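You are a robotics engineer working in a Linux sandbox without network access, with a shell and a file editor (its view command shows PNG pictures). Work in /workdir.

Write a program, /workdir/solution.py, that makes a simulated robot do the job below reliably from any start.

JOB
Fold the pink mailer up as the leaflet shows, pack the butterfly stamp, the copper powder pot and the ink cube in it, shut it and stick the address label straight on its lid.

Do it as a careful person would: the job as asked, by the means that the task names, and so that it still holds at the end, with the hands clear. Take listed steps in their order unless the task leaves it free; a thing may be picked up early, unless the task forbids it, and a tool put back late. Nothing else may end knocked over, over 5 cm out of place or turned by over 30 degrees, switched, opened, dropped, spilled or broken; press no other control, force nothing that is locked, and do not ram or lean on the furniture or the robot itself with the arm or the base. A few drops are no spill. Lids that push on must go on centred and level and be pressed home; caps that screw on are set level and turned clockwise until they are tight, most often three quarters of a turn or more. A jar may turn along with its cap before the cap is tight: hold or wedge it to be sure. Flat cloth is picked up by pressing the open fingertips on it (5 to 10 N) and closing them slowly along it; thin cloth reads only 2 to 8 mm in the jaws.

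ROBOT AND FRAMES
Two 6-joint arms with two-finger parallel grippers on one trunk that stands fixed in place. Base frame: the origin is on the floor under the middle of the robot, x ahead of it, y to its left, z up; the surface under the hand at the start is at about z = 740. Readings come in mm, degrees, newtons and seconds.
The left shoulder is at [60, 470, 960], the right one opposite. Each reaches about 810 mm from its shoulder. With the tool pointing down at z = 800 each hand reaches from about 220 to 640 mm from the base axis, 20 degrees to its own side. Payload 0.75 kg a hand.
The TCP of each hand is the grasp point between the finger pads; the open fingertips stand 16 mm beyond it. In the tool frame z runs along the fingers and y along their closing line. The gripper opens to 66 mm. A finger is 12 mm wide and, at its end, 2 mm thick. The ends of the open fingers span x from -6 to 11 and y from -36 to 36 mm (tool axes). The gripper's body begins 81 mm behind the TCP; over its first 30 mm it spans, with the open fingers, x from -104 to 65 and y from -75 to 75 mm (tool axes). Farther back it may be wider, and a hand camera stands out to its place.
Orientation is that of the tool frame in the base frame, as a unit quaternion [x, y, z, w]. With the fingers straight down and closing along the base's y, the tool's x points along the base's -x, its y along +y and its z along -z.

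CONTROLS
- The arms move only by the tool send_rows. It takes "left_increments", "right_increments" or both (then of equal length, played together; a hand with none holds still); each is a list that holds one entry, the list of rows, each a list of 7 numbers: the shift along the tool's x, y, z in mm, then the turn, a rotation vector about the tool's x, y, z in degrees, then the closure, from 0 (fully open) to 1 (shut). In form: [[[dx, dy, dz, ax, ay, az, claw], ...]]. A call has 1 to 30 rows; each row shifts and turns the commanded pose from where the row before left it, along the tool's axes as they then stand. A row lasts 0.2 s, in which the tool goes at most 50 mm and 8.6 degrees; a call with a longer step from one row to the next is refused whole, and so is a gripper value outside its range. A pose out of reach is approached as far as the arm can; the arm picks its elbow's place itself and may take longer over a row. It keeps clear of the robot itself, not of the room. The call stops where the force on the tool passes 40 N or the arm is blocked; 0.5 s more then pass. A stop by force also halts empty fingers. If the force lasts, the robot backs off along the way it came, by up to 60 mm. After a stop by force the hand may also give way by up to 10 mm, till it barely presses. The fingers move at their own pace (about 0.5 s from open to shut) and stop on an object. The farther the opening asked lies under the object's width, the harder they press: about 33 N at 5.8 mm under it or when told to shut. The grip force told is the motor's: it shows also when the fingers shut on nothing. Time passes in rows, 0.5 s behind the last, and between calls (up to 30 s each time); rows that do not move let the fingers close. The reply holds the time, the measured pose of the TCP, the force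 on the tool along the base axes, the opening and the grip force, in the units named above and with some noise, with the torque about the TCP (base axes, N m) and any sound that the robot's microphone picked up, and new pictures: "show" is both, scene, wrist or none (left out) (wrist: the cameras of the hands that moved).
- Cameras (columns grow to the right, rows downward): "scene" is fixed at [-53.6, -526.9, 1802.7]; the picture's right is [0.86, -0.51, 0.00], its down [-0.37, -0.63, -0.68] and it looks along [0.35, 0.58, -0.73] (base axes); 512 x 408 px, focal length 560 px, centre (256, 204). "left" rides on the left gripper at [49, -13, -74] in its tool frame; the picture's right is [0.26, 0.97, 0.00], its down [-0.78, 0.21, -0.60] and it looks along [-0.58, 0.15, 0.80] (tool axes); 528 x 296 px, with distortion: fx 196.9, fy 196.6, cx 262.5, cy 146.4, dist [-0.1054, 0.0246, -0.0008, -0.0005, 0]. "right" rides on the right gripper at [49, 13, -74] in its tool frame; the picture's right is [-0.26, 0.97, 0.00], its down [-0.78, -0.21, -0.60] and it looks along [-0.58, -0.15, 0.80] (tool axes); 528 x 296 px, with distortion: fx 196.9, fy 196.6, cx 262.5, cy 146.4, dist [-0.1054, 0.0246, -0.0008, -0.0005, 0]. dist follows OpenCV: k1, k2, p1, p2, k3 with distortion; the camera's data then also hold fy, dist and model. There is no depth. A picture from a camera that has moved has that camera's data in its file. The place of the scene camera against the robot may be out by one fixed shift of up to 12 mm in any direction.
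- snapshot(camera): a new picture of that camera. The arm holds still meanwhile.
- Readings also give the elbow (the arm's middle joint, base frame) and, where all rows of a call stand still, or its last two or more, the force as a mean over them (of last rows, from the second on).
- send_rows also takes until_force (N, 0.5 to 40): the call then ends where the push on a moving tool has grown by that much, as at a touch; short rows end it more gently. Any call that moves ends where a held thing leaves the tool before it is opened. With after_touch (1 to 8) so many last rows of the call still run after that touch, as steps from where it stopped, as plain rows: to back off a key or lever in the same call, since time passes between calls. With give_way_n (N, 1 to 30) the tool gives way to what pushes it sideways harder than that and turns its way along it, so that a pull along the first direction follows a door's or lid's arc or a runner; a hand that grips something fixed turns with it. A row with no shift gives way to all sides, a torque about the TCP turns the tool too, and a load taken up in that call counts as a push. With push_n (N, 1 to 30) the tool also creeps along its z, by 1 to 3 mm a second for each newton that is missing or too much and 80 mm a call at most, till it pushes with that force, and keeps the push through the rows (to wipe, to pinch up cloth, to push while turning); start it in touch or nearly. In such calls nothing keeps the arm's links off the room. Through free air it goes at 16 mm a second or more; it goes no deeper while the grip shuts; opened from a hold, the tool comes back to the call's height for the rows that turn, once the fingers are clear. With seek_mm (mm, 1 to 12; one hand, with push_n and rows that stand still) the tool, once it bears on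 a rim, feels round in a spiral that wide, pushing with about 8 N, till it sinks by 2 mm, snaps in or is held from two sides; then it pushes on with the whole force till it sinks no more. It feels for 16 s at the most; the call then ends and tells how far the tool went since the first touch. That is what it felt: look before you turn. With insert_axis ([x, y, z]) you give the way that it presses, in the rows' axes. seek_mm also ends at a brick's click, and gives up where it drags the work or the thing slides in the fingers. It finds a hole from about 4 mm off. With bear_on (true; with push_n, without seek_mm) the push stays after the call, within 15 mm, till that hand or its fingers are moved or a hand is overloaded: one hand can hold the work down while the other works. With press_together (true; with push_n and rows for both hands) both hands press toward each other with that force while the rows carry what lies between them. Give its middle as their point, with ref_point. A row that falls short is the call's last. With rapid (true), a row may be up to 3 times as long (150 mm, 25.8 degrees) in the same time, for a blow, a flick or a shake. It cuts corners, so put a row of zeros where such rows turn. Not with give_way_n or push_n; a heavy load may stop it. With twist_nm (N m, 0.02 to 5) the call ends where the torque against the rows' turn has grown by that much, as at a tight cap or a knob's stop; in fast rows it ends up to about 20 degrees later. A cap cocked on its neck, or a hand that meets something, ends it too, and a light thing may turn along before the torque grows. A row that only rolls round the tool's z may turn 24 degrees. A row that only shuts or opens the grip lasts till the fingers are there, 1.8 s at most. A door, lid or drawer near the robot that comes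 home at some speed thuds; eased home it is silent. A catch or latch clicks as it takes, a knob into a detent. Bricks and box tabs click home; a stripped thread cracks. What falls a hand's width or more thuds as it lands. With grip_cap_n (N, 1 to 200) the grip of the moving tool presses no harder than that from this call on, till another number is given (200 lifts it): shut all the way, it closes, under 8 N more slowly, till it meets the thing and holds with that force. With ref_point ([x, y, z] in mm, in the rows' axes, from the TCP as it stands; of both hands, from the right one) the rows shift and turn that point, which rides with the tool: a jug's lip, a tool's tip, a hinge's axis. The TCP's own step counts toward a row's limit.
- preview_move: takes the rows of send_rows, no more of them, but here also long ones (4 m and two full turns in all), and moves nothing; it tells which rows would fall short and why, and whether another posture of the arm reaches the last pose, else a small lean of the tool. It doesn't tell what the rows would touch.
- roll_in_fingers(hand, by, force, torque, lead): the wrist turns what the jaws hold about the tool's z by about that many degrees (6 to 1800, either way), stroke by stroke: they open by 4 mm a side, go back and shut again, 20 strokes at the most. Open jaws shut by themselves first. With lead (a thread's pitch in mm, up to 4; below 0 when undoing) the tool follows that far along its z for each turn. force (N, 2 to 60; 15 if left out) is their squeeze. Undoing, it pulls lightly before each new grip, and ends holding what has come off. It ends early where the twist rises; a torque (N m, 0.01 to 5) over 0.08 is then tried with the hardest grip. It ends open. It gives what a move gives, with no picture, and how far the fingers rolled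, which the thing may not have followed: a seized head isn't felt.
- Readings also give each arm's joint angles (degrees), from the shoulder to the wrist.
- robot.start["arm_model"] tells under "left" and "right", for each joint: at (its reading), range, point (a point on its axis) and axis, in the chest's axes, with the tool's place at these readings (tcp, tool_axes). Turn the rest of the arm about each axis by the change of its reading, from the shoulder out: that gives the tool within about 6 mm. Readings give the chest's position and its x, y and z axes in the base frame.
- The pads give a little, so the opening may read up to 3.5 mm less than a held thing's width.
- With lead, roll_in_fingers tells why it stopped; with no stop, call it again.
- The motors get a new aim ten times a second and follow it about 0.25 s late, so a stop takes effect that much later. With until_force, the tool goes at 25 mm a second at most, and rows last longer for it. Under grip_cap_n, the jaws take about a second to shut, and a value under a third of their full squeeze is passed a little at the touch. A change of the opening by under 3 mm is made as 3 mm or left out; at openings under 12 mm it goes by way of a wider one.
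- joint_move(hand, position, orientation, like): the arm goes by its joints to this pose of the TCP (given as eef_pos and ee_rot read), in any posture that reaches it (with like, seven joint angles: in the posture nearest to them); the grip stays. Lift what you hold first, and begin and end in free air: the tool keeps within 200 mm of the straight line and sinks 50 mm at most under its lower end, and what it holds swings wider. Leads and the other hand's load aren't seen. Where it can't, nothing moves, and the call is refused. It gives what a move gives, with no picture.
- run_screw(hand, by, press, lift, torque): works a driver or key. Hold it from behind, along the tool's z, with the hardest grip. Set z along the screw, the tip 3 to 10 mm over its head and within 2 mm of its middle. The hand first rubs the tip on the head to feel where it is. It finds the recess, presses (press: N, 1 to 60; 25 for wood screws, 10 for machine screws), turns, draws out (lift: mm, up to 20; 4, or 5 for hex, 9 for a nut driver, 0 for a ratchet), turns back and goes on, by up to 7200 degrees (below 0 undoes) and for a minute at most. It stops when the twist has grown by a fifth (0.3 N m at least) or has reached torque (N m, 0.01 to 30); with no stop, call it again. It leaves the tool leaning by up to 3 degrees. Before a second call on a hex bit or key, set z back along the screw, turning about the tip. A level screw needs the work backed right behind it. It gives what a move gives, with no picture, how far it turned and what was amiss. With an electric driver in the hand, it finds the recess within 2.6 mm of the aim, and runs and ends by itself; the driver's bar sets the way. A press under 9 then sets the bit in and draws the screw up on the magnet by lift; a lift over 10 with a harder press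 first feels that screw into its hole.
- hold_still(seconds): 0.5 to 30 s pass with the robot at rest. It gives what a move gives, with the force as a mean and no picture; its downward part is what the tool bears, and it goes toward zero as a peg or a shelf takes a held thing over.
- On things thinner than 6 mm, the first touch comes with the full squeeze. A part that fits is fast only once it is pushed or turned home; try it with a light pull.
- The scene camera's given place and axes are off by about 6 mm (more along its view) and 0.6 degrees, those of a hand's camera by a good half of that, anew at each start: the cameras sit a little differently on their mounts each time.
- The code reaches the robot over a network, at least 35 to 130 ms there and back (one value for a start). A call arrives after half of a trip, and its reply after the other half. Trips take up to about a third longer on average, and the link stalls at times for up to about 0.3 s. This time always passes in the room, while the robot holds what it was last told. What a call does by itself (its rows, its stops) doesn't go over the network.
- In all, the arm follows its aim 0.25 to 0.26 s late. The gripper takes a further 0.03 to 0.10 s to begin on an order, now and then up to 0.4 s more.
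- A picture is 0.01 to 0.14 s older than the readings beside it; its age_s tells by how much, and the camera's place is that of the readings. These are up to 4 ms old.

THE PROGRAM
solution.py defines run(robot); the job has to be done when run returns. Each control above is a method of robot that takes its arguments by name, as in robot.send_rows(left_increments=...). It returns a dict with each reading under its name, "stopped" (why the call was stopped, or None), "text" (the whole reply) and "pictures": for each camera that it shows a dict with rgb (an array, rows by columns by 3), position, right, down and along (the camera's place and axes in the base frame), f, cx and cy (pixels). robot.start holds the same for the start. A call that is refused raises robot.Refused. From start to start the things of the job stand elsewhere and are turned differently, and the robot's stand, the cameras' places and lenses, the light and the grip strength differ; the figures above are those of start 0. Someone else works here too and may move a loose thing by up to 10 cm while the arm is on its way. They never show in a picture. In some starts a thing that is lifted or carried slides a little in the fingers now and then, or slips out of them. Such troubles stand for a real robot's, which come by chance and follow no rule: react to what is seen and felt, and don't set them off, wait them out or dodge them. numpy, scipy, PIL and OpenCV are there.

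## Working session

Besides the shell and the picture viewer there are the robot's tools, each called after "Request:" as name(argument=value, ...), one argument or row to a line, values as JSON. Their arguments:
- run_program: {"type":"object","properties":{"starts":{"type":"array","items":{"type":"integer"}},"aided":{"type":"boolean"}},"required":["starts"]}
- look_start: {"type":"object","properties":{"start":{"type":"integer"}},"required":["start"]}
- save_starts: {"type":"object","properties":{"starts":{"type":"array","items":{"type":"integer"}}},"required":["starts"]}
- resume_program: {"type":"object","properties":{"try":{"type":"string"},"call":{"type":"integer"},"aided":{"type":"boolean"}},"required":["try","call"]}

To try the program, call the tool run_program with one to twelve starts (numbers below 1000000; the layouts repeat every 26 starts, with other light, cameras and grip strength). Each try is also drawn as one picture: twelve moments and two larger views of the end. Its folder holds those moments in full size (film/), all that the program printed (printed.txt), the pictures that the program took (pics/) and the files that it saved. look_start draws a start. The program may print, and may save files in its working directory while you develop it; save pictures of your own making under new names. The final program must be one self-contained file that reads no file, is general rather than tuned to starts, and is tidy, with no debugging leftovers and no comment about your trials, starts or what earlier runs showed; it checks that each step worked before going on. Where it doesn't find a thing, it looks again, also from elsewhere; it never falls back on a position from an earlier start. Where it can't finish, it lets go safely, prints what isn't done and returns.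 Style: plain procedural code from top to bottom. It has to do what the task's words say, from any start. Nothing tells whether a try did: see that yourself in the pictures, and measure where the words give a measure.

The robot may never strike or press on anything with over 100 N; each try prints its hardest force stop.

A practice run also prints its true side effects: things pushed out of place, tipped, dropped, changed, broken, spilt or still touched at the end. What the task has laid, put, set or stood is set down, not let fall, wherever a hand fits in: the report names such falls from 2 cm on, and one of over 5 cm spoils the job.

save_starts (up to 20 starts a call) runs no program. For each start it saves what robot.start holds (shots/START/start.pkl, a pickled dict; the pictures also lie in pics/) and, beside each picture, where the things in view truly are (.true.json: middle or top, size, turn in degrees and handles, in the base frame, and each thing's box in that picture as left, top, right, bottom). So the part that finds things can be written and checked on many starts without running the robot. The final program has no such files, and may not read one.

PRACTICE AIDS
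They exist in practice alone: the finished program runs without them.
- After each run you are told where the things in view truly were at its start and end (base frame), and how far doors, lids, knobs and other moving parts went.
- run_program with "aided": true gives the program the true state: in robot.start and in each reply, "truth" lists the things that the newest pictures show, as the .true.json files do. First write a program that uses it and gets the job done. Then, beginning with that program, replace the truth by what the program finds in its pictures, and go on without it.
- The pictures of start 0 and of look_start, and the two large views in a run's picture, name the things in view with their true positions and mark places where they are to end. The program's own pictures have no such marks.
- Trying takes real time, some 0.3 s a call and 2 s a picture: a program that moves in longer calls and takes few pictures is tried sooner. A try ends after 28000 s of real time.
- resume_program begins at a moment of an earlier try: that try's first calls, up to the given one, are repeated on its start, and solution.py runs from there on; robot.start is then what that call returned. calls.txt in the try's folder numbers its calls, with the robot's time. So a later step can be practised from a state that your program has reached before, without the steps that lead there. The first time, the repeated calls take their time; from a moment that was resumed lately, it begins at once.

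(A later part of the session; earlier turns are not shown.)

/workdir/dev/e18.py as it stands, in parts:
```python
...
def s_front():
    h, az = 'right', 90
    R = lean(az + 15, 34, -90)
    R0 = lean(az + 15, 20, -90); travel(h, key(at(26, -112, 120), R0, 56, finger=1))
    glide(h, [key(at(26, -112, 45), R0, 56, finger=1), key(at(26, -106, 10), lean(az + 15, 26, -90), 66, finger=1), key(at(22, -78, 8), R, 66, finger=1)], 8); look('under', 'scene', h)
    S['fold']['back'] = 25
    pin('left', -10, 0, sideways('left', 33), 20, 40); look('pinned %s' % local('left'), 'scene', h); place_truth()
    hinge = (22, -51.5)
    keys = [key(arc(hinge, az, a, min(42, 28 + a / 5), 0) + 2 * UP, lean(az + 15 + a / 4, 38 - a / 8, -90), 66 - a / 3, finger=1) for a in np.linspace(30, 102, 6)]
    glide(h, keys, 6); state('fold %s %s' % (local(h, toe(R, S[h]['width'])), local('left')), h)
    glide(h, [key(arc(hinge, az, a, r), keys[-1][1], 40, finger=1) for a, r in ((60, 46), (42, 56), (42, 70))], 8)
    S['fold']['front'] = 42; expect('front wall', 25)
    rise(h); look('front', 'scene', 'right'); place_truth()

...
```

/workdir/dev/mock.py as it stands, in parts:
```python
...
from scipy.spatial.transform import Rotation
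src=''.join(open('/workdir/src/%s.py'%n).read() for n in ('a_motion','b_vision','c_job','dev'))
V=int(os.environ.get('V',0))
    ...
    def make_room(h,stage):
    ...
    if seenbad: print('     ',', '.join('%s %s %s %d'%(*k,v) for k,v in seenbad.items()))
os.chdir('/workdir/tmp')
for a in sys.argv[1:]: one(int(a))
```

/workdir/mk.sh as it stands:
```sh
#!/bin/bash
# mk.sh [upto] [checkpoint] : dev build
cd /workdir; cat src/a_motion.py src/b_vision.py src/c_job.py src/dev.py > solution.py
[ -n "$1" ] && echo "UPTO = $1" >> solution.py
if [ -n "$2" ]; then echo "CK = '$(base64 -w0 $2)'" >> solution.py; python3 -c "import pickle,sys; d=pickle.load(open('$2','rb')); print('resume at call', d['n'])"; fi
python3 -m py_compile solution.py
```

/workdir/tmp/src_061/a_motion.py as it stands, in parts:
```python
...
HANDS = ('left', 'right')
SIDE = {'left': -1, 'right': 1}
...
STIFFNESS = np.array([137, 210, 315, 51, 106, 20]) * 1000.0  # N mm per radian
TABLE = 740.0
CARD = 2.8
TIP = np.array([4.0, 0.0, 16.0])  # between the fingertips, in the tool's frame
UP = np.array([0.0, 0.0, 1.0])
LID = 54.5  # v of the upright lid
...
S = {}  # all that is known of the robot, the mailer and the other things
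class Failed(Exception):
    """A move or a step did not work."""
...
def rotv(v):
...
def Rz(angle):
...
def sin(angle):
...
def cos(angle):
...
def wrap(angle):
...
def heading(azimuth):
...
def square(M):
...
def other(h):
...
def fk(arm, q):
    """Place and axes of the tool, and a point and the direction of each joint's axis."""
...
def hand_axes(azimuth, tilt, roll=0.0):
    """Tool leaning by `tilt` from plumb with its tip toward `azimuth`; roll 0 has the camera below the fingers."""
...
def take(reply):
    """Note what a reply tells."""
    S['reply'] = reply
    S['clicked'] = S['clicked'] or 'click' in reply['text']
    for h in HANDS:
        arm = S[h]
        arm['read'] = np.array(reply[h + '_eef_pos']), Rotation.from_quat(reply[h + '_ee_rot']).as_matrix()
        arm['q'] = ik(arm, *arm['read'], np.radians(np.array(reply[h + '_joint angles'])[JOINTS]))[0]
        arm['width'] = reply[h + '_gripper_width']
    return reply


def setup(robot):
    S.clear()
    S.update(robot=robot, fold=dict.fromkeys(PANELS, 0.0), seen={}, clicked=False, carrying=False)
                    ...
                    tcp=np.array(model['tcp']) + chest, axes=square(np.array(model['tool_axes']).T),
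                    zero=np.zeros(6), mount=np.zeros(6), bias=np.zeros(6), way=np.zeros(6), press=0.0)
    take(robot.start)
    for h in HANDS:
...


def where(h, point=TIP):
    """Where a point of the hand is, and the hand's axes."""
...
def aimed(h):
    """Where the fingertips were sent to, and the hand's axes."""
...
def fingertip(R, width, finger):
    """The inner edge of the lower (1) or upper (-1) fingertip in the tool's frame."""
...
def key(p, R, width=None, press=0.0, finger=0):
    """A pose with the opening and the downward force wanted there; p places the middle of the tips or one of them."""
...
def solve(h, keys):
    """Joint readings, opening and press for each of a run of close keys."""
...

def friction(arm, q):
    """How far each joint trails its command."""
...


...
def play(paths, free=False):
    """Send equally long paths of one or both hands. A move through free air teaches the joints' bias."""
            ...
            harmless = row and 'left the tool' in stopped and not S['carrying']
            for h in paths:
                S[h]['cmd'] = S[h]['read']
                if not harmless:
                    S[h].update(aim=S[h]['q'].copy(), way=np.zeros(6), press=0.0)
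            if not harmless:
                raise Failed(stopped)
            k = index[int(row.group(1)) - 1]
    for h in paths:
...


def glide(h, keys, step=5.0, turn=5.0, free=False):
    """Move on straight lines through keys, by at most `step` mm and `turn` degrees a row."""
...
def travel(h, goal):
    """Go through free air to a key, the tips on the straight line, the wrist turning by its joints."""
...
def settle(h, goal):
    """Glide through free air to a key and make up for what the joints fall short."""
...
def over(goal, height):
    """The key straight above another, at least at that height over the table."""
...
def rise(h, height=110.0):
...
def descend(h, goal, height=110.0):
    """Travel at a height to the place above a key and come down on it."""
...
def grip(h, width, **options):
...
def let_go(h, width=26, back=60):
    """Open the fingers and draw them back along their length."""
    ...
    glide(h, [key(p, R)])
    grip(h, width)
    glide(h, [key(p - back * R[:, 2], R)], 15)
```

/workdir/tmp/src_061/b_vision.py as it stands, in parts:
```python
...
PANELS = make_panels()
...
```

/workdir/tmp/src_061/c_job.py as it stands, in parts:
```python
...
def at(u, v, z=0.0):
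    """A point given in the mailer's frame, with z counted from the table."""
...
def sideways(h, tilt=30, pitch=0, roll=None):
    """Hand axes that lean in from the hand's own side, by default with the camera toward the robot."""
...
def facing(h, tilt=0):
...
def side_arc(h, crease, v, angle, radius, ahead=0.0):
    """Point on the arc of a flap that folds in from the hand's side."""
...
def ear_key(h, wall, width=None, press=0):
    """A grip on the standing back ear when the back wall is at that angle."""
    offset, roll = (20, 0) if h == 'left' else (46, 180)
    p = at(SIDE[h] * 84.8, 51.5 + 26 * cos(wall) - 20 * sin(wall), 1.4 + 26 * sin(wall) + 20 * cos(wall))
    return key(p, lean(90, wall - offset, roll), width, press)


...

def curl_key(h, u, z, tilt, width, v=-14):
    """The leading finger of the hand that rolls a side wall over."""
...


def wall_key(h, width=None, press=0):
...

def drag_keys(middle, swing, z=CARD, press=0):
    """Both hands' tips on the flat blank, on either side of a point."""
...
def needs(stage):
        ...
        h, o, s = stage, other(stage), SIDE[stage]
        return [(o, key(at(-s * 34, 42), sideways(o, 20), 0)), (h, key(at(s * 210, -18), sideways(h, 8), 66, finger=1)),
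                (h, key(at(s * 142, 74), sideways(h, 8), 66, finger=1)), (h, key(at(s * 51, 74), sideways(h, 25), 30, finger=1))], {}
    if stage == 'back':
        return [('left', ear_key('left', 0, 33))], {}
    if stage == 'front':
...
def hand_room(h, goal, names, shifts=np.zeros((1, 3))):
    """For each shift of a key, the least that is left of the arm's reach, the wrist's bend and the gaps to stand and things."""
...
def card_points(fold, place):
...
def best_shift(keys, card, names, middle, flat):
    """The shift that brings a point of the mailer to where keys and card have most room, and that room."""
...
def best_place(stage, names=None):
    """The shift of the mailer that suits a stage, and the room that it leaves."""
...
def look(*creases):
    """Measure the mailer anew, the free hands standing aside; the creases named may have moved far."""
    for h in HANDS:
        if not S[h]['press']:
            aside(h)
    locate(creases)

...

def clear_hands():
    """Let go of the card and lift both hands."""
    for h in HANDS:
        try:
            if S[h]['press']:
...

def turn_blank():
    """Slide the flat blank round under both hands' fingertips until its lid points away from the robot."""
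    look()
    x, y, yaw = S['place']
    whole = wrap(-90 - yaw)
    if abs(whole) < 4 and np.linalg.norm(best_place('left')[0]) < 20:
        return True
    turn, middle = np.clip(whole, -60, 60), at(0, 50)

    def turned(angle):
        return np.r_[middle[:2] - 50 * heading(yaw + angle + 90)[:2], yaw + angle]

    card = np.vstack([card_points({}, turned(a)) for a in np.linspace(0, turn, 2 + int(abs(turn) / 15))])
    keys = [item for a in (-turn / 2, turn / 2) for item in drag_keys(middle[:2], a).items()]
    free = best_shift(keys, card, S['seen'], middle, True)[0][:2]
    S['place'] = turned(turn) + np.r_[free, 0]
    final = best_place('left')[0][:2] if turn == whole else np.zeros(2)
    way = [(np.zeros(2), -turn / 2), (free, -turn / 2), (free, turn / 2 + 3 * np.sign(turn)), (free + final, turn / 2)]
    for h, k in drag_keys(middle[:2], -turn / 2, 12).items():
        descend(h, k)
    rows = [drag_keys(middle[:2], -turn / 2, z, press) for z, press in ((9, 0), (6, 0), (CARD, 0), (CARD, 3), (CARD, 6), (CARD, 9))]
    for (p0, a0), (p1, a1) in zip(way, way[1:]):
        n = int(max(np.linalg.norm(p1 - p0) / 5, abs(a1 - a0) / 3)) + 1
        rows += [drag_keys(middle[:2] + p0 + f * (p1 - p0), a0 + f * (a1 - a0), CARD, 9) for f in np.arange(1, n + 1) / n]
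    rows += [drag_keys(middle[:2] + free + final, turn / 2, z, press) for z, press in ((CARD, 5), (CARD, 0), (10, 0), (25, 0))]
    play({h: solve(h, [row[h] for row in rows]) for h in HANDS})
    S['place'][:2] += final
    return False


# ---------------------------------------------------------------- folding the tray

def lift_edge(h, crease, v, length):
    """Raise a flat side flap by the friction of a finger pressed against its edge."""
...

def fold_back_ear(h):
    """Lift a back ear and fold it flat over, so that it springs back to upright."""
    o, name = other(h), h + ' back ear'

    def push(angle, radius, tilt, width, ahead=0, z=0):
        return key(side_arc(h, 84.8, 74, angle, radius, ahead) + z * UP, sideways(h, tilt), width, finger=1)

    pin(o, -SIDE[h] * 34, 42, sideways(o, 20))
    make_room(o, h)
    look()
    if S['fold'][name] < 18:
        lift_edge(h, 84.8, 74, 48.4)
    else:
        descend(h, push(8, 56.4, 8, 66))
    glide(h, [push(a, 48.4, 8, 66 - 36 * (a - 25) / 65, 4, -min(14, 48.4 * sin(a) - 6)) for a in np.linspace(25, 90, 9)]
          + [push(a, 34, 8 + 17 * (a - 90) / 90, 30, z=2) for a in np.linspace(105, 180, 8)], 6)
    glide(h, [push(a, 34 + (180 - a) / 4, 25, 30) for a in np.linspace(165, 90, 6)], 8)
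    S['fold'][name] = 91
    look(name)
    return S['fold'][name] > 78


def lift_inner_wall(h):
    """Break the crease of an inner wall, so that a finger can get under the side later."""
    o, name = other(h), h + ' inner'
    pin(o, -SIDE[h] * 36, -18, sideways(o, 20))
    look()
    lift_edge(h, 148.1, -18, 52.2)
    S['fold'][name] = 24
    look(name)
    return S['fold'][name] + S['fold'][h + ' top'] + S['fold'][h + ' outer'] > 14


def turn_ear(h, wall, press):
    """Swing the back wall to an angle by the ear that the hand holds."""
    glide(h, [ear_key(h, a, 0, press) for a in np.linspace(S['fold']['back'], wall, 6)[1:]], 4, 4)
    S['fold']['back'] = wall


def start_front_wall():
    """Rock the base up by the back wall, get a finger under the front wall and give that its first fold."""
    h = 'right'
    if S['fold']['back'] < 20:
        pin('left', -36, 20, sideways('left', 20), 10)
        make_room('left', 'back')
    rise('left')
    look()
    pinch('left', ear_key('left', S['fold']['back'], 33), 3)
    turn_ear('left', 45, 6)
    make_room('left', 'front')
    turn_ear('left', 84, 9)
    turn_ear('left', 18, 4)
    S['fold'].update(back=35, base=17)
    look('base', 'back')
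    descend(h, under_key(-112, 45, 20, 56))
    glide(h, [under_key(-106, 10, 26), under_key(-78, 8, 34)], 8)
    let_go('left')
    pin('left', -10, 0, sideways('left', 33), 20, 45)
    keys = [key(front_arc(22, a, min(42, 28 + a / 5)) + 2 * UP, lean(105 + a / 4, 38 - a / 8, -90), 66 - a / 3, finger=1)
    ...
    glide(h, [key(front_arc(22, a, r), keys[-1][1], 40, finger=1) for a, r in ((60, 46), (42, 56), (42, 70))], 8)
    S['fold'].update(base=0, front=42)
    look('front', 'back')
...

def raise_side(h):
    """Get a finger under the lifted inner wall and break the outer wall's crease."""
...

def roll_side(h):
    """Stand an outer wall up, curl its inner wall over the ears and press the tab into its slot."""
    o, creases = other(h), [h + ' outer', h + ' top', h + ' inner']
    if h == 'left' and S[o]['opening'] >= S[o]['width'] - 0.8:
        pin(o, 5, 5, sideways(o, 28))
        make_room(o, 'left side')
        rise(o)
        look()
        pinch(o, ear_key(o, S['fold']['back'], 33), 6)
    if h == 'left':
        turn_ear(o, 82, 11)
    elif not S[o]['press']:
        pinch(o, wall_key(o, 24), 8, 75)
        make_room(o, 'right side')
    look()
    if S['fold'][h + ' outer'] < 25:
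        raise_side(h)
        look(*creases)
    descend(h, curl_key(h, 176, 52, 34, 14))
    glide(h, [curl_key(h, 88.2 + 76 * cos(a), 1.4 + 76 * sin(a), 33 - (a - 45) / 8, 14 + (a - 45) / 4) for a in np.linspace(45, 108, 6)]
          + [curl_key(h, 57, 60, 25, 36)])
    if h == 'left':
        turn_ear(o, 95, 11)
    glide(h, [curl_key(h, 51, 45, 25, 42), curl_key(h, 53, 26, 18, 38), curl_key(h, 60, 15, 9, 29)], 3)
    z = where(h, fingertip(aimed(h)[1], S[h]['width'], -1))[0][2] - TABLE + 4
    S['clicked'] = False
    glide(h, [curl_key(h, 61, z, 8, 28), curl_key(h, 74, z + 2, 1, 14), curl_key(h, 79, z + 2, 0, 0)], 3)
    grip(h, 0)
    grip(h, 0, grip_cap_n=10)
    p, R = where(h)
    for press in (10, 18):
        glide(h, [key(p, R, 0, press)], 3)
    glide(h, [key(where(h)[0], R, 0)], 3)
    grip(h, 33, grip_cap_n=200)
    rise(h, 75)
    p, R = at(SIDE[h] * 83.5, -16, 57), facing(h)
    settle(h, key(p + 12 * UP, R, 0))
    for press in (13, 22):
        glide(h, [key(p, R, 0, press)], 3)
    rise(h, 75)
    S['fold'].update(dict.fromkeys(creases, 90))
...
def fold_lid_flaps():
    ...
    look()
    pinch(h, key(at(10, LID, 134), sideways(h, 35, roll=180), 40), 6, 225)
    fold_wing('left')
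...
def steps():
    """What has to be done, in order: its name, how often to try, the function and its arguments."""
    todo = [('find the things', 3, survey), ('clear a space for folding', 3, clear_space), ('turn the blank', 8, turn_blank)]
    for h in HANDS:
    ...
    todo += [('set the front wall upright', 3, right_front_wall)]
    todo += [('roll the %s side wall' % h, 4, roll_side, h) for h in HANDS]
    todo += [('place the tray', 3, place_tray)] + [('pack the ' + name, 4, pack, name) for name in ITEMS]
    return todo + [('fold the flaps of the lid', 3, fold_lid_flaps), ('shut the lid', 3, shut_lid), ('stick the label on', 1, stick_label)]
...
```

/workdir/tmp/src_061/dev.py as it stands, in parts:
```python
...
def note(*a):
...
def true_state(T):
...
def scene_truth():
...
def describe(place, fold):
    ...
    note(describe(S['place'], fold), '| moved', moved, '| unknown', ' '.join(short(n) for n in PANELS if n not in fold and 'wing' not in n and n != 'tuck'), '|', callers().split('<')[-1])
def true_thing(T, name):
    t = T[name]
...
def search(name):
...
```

```bash
cd /workdir && cat > tmp/ed.py <<'E'
import re
def load(n): return open('/workdir/src/%s.py'%n).read()
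def save(n,s): open('/workdir/src/%s.py'%n,'w').write(s)
def rep(s,a,b):
    assert s.count(a)==1,(s.count(a),a); return s.replace(a,b)
def fn(s,name,new):
    """replace a top-level function"""
    m=re.search(r'^def %s\(.*?(?=^\S|\Z)'%name,s[:],re.S|re.M) 
    i=s.index('def %s('%name) if s.startswith('def %s('%name) else s.index('\ndef %s('%name)+1
    m=re.compile(r'^\S',re.M).search(s,s.index('\n',i)+1); j=m.start() if m else len(s)
    return s[:i]+(new.strip('\n')+'\n\n\n' if new.strip() else '')+s[j:]
E
python3 - <<'E'
import sys; sys.path.insert(0,'/workdir/tmp')
from ed import *
s=load('a_motion')
s=rep(s,"way=np.zeros(6), press=0.0)\n    take(robot.start)","way=np.zeros(6), press=0.0, holds=None)\n    take(robot.start)")
s=rep(s,'def friction(arm, q):','''def give(h, force):
    """How far the fingertips must be led beyond a place to push there with that force."""
    p, R, points, axes = fk(S[h], S[h]['aim'])
    J = np.cross(axes, p + R @ TIP - points)
    return J.T @ (J @ force / STIFFNESS)


def friction(arm, q):''')
s=rep(s,"""            for h in paths:
                S[h]['cmd'] = S[h]['read']
                if not harmless:
                    S[h].update(aim=S[h]['q'].copy(), way=np.zeros(6), press=0.0)
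            if not harmless:
                raise Failed(stopped)
""","""            for h in HANDS:
                S[h]['cmd'] = S[h]['read']
            if not harmless:
                for h in paths:
                    S[h].update(aim=S[h]['q'].copy(), way=np.zeros(6), press=0.0)
                raise Failed(stopped)
""")
s=rep(s,"""    grip(h, width)
    glide(h, [key(p - back""","""    grip(h, width, grip_cap_n=200)
    S[h]['holds'] = None
    glide(h, [key(p - back""")
save('a_motion',s)

s=load('c_job')
s=rep(s,"51.5 + 26 * cos(wall) - 20 * sin(wall), 1.4 + 26 * sin(wall) + 20 * cos(wall))","51.5 + 25 * cos(wall) - 18 * sin(wall), 1.4 + 25 * sin(wall) + 18 * cos(wall))")
s=fn(s,'curl_key','''
def side_key(h, u, z, tilt, width, finger=-1):
    """The leading (-1) or the trailing (1) finger of the hand that rolls a side wall over."""
    return key(at(SIDE[h] * u, -14, z), facing(h, tilt), width, finger=finger)
''')
s=s.replace('curl_key','side_key')
s=fn(s,'drag_keys','''
def drag_keys(middle, swing, reach, z=CARD, press=0):
    """Both hands' tips on the flat blank, on either side of a point."""
    keys = {}
    for h, s in SIDE.items():
        p = np.r_[middle, TABLE + z] + reach * heading(swing - 90 * s)
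        tilt = np.interp(np.linalg.norm((p - S[h]['point'][1])[:2]), (420, 700), (10, 36))
        keys[h] = key(p, hand_axes(65 * s, tilt, 90 * s), 0, press)
    return keys
''')
s=rep(s,"""        return [(o, key(at(-s * 34, 42), sideways(o, 20), 0)), (h, key(at(s * 210, -18), sideways(h, 8), 66, finger=1)),
                (h, key(at(s * 142, 74), sideways(h, 8), 66, finger=1)), (h, key(at(s * 51, 74), sideways(h, 25), 30, finger=1))], {}
""","""        return [(o, key(at(-s * 34, 42), sideways(o, 20), 0)), (h, key(at(s * 142, 74), sideways(h, 8), 66, finger=1)),
                (h, key(at(s * 51, 74), sideways(h, 25), 30, finger=1))], {}
""")
s=rep(s,"return [('left', ear_key('left', 0, 33))], {}","return [('left', ear_key('left', 0, 33)), ('right', key(at(36, -15), sideways('right', 28), 0))], {}")
s=rep(s,"""        return hold + [(h, key(at(SIDE[h] * 206, -20, 8), facing(h, 30), 66, finger=1)), (h, side_key(h, 176, 52, 34, 14)),
                       (h, wall_key(h, 0))], {'back': 90, 'left outer': 90 * (h == 'right')}""",
"""        work = [side_key(h, 208, 10, 30, 66, 1), side_key(h, 160, 60, 34, 14), wall_key(h, 0)]
        return hold + [(h, k) for k in work], {'back': 90, 'left outer': 90 * (h == 'right')}""")
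s=fn(s,'aside','''
def release(h):
    """Let go of the card; a back wall that is held up by its ear is eased back first."""
    if S[h]['holds'] == 'ear' and S['fold']['back'] > 50 and S['fold']['left outer'] < 80:
        turn_ear(h, 42, 4)
    if S[h]['holds']:
        let_go(h)


def aside(h):
    """Take a hand to its place beside the mailer, from where its camera sees it."""
    release(h)
    goal = key(at(0, 0, 200) - [80, SIDE[h] * 150, 0], hand_axes(SIDE[h] * 50, 15), 66)
    if np.linalg.norm(aimed(h)[0] - goal[0]) > 40:
        rise(h, 90)
        travel(h, goal)
''')
s=fn(s,'pin','''
def pin(h, u, v, R, force=17):
    """Hold the base down with the shut fingertips, in place of the other hand."""
    if S[other(h)]['press']:
        aside(other(h))
    release(h)
    height = 12 + 1.5 * (60 - v) * sin(S['fold']['base'])
    descend(h, key(at(u, v, height), R, 0), height + 2 if S[h]['press'] else 110)
    glide(h, [key(at(u, v, CARD), R), key(at(u, v, CARD), R, 0, force)], 3)
    S['fold']['base'] = 0
''')
s=fn(s,'pinch','''
def pinch(h, part, goal, press, height=110):
    """Take a part of the card between the fingers and bear down on it."""
    descend(h, goal, height)
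    grip(h, 0)
    S[h]['holds'] = part
    if S[h]['width'] < 0.8:
        raise Failed('the %s is not between the %s fingers' % (part, h))
    glide(h, [key(*goal[:2], 0, press)], 3)


def turn_ear(h, wall, press, pull=0.0):
    """Swing the back wall to an angle with the table by the ear that the hand holds, pulling toward the front."""
    lead = give(h, pull * heading(S['place'][2] - 90))
    keys = [ear_key(h, a, 0, press) for a in np.linspace(S['fold']['back'] - S['fold']['base'], wall, 6)[1:]]
    glide(h, [(k[0] + lead,) + k[1:] for k in keys], 4, 4)
    S['fold'].update(back=wall, base=0)
''')
i=s.rindex('def turn_ear'); j=s.index('def start_front_wall'); s=s[:i]+s[j:]
s=fn(s,'clear_hands','''
def back_off(h):
    """Open a hand, draw it out along its fingers and lift it."""
    try:
        if S[h]['holds']:
            release(h)
        elif aimed(h)[0][2] < TABLE + 180:
            let_go(h, min(66, S[h]['width'] + 24), 40)
        rise(h, 130)
    except Failed as trouble:
        print('The %s hand did not get clear: %s' % (h, trouble))


def recover():
    """After a trouble: the hand that holds the mailer bears down anew, the other gets clear, and both look."""
    for h in sorted(HANDS, key=lambda h: not S[h]['press']):
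        if S[h]['press']:
            glide(h, [key(*aimed(h), None, S[h]['press'])])
        else:
            back_off(h)
    if 'far' in S:
        look(*PANELS)
''')
s=rep(s,"""            clear_hands()
            if 'far' in S:
                look(*PANELS)
""","            recover()\n")
s=rep(s,"""        clear_hands()""","""        for h in sorted(HANDS, key=lambda h: S[h]['press']):
            back_off(h)""")
s=fn(s,'turn_blank','''
def turn_blank():
    """Slide the flat blank round under both hands' fingertips until its lid points away from the robot."""
    look()
    yaw = S['place'][2]
    whole = wrap(-90 - yaw)
    if abs(whole) < 5 and np.linalg.norm(best_place('left')[0]) < 30:
        return True
    # the fingers stand on the two side walls, or near the middle while the sides point the wrong way
    turn, first, v, reach = (whole, -whole, 0, 118) if abs(whole) < 40 else (60 * np.sign(whole), -30 * np.sign(whole), 50, 72)
    middle = at(0, v)[:2]

    def turned(angle):
        return np.r_[middle - v * heading(yaw + angle + 90)[:2], yaw + angle]

    card = np.vstack([card_points({}, turned(a)) for a in np.linspace(0, turn, 2 + int(abs(turn) / 15))])
    keys = [item for a in (first, first + turn) for item in drag_keys(middle, a, reach).items()]
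    free = best_shift(keys, card, S['seen'], middle, True)[0][:2]
    S['place'] = turned(turn) + np.r_[free, 0]
    final = np.zeros(2) if v else best_place('left')[0][:2]
    way = [(middle, first), (middle + free, first), (middle + free, first + 1.1 * turn + 2 * np.sign(turn)),
           (middle + free + final, first + turn)]
    for h, k in drag_keys(middle, first, reach, 12).items():
        descend(h, k)
    rows = [drag_keys(middle, first, reach, z, press) for z, press in ((9, 0), (6, 0), (CARD, 0), (CARD, 4), (CARD, 7), (CARD, 10))]
    for (p0, a0), (p1, a1) in zip(way, way[1:]):
        n = int(max(np.linalg.norm(p1 - p0) / 5, abs(a1 - a0) / 2.5)) + 1
        rows += [drag_keys(p0 + f * (p1 - p0), a0 + f * (a1 - a0), reach, CARD, 10) for f in np.arange(1, n + 1) / n]
    rows += [drag_keys(*way[-1], reach, z, press) for z, press in ((CARD, 5), (CARD, 0), (10, 0), (25, 0))]
    play({h: solve(h, [row[h] for row in rows]) for h in HANDS})
    S['place'] = turned(turn / 2 if v else turn) + np.r_[free + final, 0]
    return False
''')
s=fn(s,'lift_edge','')
s=fn(s,'lift_inner_wall','')
s=fn(s,'fold_back_ear','''
def fold_back_ear(h):
    """Lift a back ear by the friction of a finger on its edge and fold it flat over, so that it springs back to upright."""
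    o, name = other(h), h + ' back ear'

    def ear(angle, radius, lead=0, tilt=8, width=66):
        return key(side_arc(h, 84.8, 74, angle, radius) + lead, sideways(h, tilt), width, finger=1)

    pin(o, -SIDE[h] * 34, 42, sideways(o, 20))
    make_room(o, h)
    look()
    inward = heading(S['place'][2] + 90 + 90 * SIDE[h])
    descend(h, ear(0, 54.4, 8 * UP))
    if S['fold'][name] < 18:
        lead = give(h, 9 * inward) * [1, 1, 0.6]
        glide(h, [ear(0, 54.4, -2.5 * UP), ear(0, 48.4, -2 * UP), ear(0, 48.4, lead - 2 * UP)], 2)
        glide(h, [ear(a, 48.4, lead - 2 * UP) for a in range(5, 56, 5)], 3)
        glide(h, [ear(50, 62.4), ear(25, 60.4), ear(8, 56.4)])
    glide(h, [ear(a, 48.4, 4 * inward - min(14, 48.4 * sin(a) - 6) * UP, 8, 66 - 36 * (a - 25) / 65) for a in np.linspace(25, 90, 9)]
          + [ear(a, 34, 2 * UP, 8 + 17 * (a - 90) / 90, 30) for a in np.linspace(105, 180, 8)], 6)
    glide(h, [ear(a, 34 + (180 - a) / 4, 0, 25, 30) for a in np.linspace(165, 90, 6)], 8)
    S['fold'][name] = 91
    look(name)
    return S['fold'][name] > 78


def fold_back_wall():
    """Break the back wall's crease by its standing ear, the other hand holding the base down at first."""
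    h, o = 'left', 'right'
    pin(o, 36, -15, sideways(o, 28), 20)
    if S['fold']['back'] < 15:
        make_room(o, 'back')
    look('back')
    pinch(h, 'ear', ear_key(h, S['fold']['back'], 33), 2)
    turn_ear(h, 50, 5, 7)
    turn_ear(h, 52, 12)
    aside(o)
    make_room(h, 'front')
    turn_ear(h, 86, 12, 4)
    turn_ear(h, 36, 4)
    look('base', 'back')
    return S['fold']['back'] > 31
''')
s=rep(s,"""    if S['fold']['back'] < 20:
        pin('left', -36, 20, sideways('left', 20), 10)
        make_room('left', 'back')
    rise('left')
    look()
    pinch('left', ear_key('left', S['fold']['back'], 33), 3)
    turn_ear('left', 45, 6)
    make_room('left', 'front')
    turn_ear('left', 84, 9)
    turn_ear('left', 18, 4)
    S['fold'].update(back=35, base=17)
    look('base', 'back')
""","""    if not S['left']['holds']:
        aside('left')
        look('back')
        pinch('left', 'ear', ear_key('left', S['fold']['back'], 33), 4)
    rest = S['fold']['back']
    turn_ear('left', rest - 18, 4)
    S['fold'].update(back=rest, base=18)
    look('base', 'back')
""")
s=rep(s,"pin('left', -10, 0, sideways('left', 33), 20, 45)","pin('left', -10, 0, sideways('left', 33), 20)")
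s=rep(s,"S['fold'].update(base=0, front=42)","S['fold']['front'] = 42")
s=fn(s,'raise_side','''
def hold_for(h):
    """Have the other hand hold the mailer while this one works on its side: by the back ear, or by the finished side."""
    o = other(h)
    if h == 'right' and not S[o]['holds']:
        pinch(o, 'wall', wall_key(o, 24), 8, 75)
        make_room(o, 'right side')
    if h == 'left' and not S[o]['holds']:
        pin(o, 5, 5, sideways(o, 28))
        make_room(o, 'left side')
        aside(o)
        look('back')
        pinch(o, 'ear', ear_key(o, S['fold']['back'], 33), 6)
    set_back_wall(h, 82)
    look()


def set_back_wall(h, angle):
    """Until the left side locks it, the back wall leans back for that side to pass the lid, then stands square."""
    if h == 'left' and S['fold']['left outer'] < 80:
        turn_ear('right', angle, 11)


def heel(h, angle):
    """Tip the mailer about its lower edge on the side of the hand that holds it."""
    (p, R), edge = aimed(h), at(SIDE[h] * 88, 0)
    Q = rotv(np.radians(SIDE[h] * angle) * heading(S['place'][2] + 90))
    glide(h, [key(edge + Q @ (p - edge), Q @ R, None, S[h]['press'])], 3, 2)


def crease_side(h):
    """Get a finger under a side, stand its outer wall against the ears and break the crease on top of it."""
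    creases = [h + ' outer', h + ' top', h + ' inner']

    def about_foot(angle, radius):
        return side_key(h, 88.2 + radius * cos(angle), 1.4 + radius * sin(angle), 30, 66, 1)

    def about_top(angle, radius, lead=0):
        u, z = 88.2 - radius * sin(angle) - lead * cos(angle), 54.4 + radius * cos(angle) - lead * sin(angle)
        return side_key(h, u, z, np.interp(angle, (60, 120), (30, 22)), np.interp(angle, (40, 120), (66, 36)), 1)

    hold_for(h)
    S['clicked'] = False
    heel(other(h), 6.5)
    descend(h, side_key(h, 208, 10, 30, 66, 1))
    glide(h, [side_key(h, 187, 10, 30, 66, 1)])
    probe('heeled')
    heel(other(h), -6.5)
    glide(h, [about_foot(a, r) for a, r in ((15, 98), (30, 96), (45, 94), (60, 90), (75, 84), (88, 79))])
    probe('up')
    glide(h, [about_top(a, r, 9) for a, r in ((10, 25), (40, 27), (70, 31))], 4)
    probe('70')
    set_back_wall(h, 95)
    glide(h, [about_top(a, r, 6) for a, r in ((95, 35), (118, 40))], 4)
    probe('118')
    glide(h, [about_top(90, 40), about_top(55, 42)] + [side_key(h, u, z, 30, 66, 1) for u, z in ((90, 92), (135, 90), (150, 120))], 8)
    S['fold'].update(zip(creases, (40, 48, 8)))
    look(*creases)
    return S['fold'][creases[1]] + S['fold'][creases[2]] > 35
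''')
s=fn(s,'roll_side','''
def roll_side(h):
    """Stand an outer wall up, curl its inner wall over the ears and press the tab into its slot."""
    o, creases = other(h), [h + ' outer', h + ' top', h + ' inner']
    hold_for(h)
    outer, top, inner = [S['fold'][name] for name in creases]
    if top + inner < 80:
        descend(h, side_key(h, 160, 60, 34, 14), 120)
        glide(h, [side_key(h, 88.2 + 76 * cos(a), 1.4 + 76 * sin(a), 33 - (a - 45) / 8, 14 + (a - 45) / 4) for a in np.linspace(55, 108, 6)]
              + [side_key(h, 57, 60, 25, 36)])
    else:  # the side is hooked over already: the trailing finger stands it up
        keys = [side_key(h, 90 + 54 * cos(a) - 9 * sin(tilt) + gap, 54 * sin(a) - 8 * cos(tilt), tilt, 66, 1)
                for a, tilt, gap in zip(np.linspace(outer, 90, 4), (10, 18, 26, 34), (4, 0, 0, -2))]
        descend(h, keys[0], 120)
        glide(h, keys[1:] + [side_key(h, 46, 62, 28, 50)], 4)
    probe('over')
    set_back_wall(h, 95)
    glide(h, [side_key(h, 51, 45, 25, 42), side_key(h, 53, 26, 18, 38), side_key(h, 60, 15, 9, 29)], 3)
    probe('curl')
    z = where(h, fingertip(aimed(h)[1], S[h]['width'], -1))[0][2] - TABLE + 4
    glide(h, [side_key(h, 61, z, 8, 28), side_key(h, 74, z + 2, 1, 14), side_key(h, 79, z + 2, 0, 0)], 3)
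    grip(h, 0)
    probe('pinch')
    grip(h, 0, grip_cap_n=10)
    p, R = where(h)
    for press in (10, 18):
        glide(h, [key(p, R, 0, press)], 3)
    probe('pushed')
    glide(h, [key(where(h)[0], R, 0)], 3)
    grip(h, 33, grip_cap_n=200)
    rise(h, 75)
    probe('free')
    p, R = at(SIDE[h] * 83.5, -16, 57), facing(h)
    settle(h, key(p + 12 * UP, R, 0))
    for press in (13, 22):
        glide(h, [key(p, R, 0, press)], 3)
    rise(h, 75)
    S['fold'].update(dict.fromkeys(creases, 90))
    if h == 'left' and S['clicked']:
        let_go(o, 22, 12)
    look(*creases)
    return S['clicked']
''')
s=rep(s,"""    if not S[h]['press']:
        pinch(h, wall_key(h, 24), 8, 75)
    make_room(h, 'tray')""","""    if not S[h]['holds']:
        pinch(h, 'wall', wall_key(h, 24), 8, 75)
    make_room(h, 'tray')""")
s=rep(s,"pinch(h, key(at(10, LID, 134)","pinch(h, 'lid', key(at(10, LID, 134)")
s=rep(s,"""    for h in HANDS:
        todo += [('fold the %s back ear' % h, 3, fold_back_ear, h), ('lift the %s inner wall' % h, 3, lift_inner_wall, h)]
    todo += [('lift the front wall', 3, start_front_wall), ('fold the front wall', 3, fold_front_wall)]
""","""    todo += [('fold the %s back ear' % h, 3, fold_back_ear, h) for h in HANDS]
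    todo += [('fold the back wall', 3, fold_back_wall), ('lift the front wall', 3, start_front_wall), ('fold the front wall', 3, fold_front_wall)]
""")
s=rep(s,"""    todo += [('roll the %s side wall' % h, 4, roll_side, h) for h in HANDS]
""","""    for h in HANDS:
        todo += [('crease the %s side' % h, 3, crease_side, h), ('roll the %s side over' % h, 4, roll_side, h)]
""")
s=rep(s,"('turn the blank', 8, turn_blank)","('turn the blank', 10, turn_blank)")
save('c_job',s)

s=load('dev')
s=rep(s,"def true_thing(T, name):",'''def probe(tag):
    if 'MOCK' in globals():
        return
    T = scene_truth()
    place, fold = true_state(T)
    note('  probe %-7s' % tag, describe(place - S['place'] if place is not None else 0, fold), '|',
         *['%s off %s w%.1f' % (h[0], ((where(h)[0] - aimed(h)[0]) @ Rz(S['place'][2])).round(), S[h]['width']) for h in HANDS], 'CLICK' * S['clicked'])
def true_thing(T, name):''')
save('dev',s)
E
grep -n "clear_hands\|lift_edge" src/*.py; ./mk.sh 14; (python3 dev/mock.py 5 16 7 & python3 dev/mock.py 0 14 13; wait)
```

```text
 0 L(325,115|16) R(325,115|16) B(325,115|16) F(390,120|9) F(390,120|9) Rear(395,130|15) Lear(385,110|5) Lside(350,45|15) Rside(350,45|10) tray(385,45|1) calls 366 t 955
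      fold_front_ear l jump -32, stick_label r q6 0
14 L(333,-14|14) R(333,-14|14) B(325,-5|15) F(395,-5|14) F(395,-5|14) Rear(395,-5|15) Lear(395,-5|15) Lside(400,-15|14) Rside(400,-15|17) tray(395,-10|14) calls 361 t 930
13 L(350,60|15) R(350,60|15) B(350,60|15) F(395,60|14) F(395,60|14) Rear(395,60|15) Lear(395,60|15) Lside(365,30|17) Rside(365,30|12) tray(395,15|15) calls 361 t 938
 5 L(389,17|10) R(389,17|10) B(365,35|10) F(395,25|14) F(395,25|14) Rear(395,25|14) Lear(395,25|14) Lside(395,0|16) Rside(390,5|14) tray(390,5|10) calls 350 t 897
16 MOVE stamp L(285,-89|17) R(285,-89|17) B(285,-35|15) F(400,5|16) F(400,5|16) Rear(400,5|16) Lear(400,5|21) Lside(400,5|13) Rside(400,5|14) tray(400,5|20) calls 364 t 922
 7 
   !! step 2 (turn the blank) took 6 tries L(300,20|18) R(300,20|18) B(300,20|18) F(395,20|14) F(395,20|14) Rear(395,20|15) Lear(395,20|15) Lside(385,10|16) Rside(385,10|15) tray(395,10|15) calls 401 t 1064
      turn_blank r stand -15
```

```bash
cd /workdir && python3 - <<'E'
import sys; sys.path.insert(0,'/workdir/tmp')
from ed import *
s=load('c_job')
s=rep(s,"""    # the fingers stand on the two side walls, or near the middle while the sides point the wrong way
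    turn, first, v, reach = (whole, -whole, 0, 118) if abs(whole) < 40 else (60 * np.sign(whole), -30 * np.sign(whole), 50, 72)
""","""    turn, first, v, reach = whole, -whole, 0, 118  # the fingers stand on the two sides
    if abs(whole) > 40 or min(hand_room(h, k, S['seen'])[0] for h, k in drag_keys(at(0, 0)[:2], first, reach).items()) < 3:
        turn = np.clip(2 * whole, -60, 60)  # or close together in the middle, where they slip by half
        first, v, reach = -turn / 2, 50, 72
""")
save('c_job',s)
E
./mk.sh; (python3 dev/mock.py 7 3 & python3 dev/mock.py 15 2; wait)
```

```text
 7 
   !! step 2 (turn the blank) took 6 tries L(266,-7|27) R(266,-7|26) B(280,-5|16) F(395,-5|13) F(395,-5|13) Rear(395,-5|14) Lear(395,-5|15) Lside(395,-5|16) Rside(395,-5|16) tray(395,-5|15) calls 399 t 1064
      fold_back_wall r stand 3
 3 L(320,90|18) R(320,90|18) B(320,90|18) F(395,90|14) F(395,90|14) Rear(395,90|15) Lear(395,90|14) Lside(350,45|15) Rside(350,45|10) tray(395,15|15) calls 362 t 933
      fold_front_ear l jump 2
15 
   !! step 2 (turn the blank) took 7 tries L(300,40|18) R(300,40|18) B(300,40|18) F(395,40|14) F(395,40|14) Rear(395,40|15) Lear(395,40|15) Lside(375,20|16) Rside(410,100|13) tray(395,15|15) calls 414 t 1120
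 2 L(330,115|14) R(330,115|13) B(330,115|22) F(395,115|14) F(395,115|14) Rear(395,115|15) Lear(395,90|14) Lside(350,45|15) Rside(410,85|13) tray(395,15|15) calls 367 t 950
      fold_front_ear l jump 2
```

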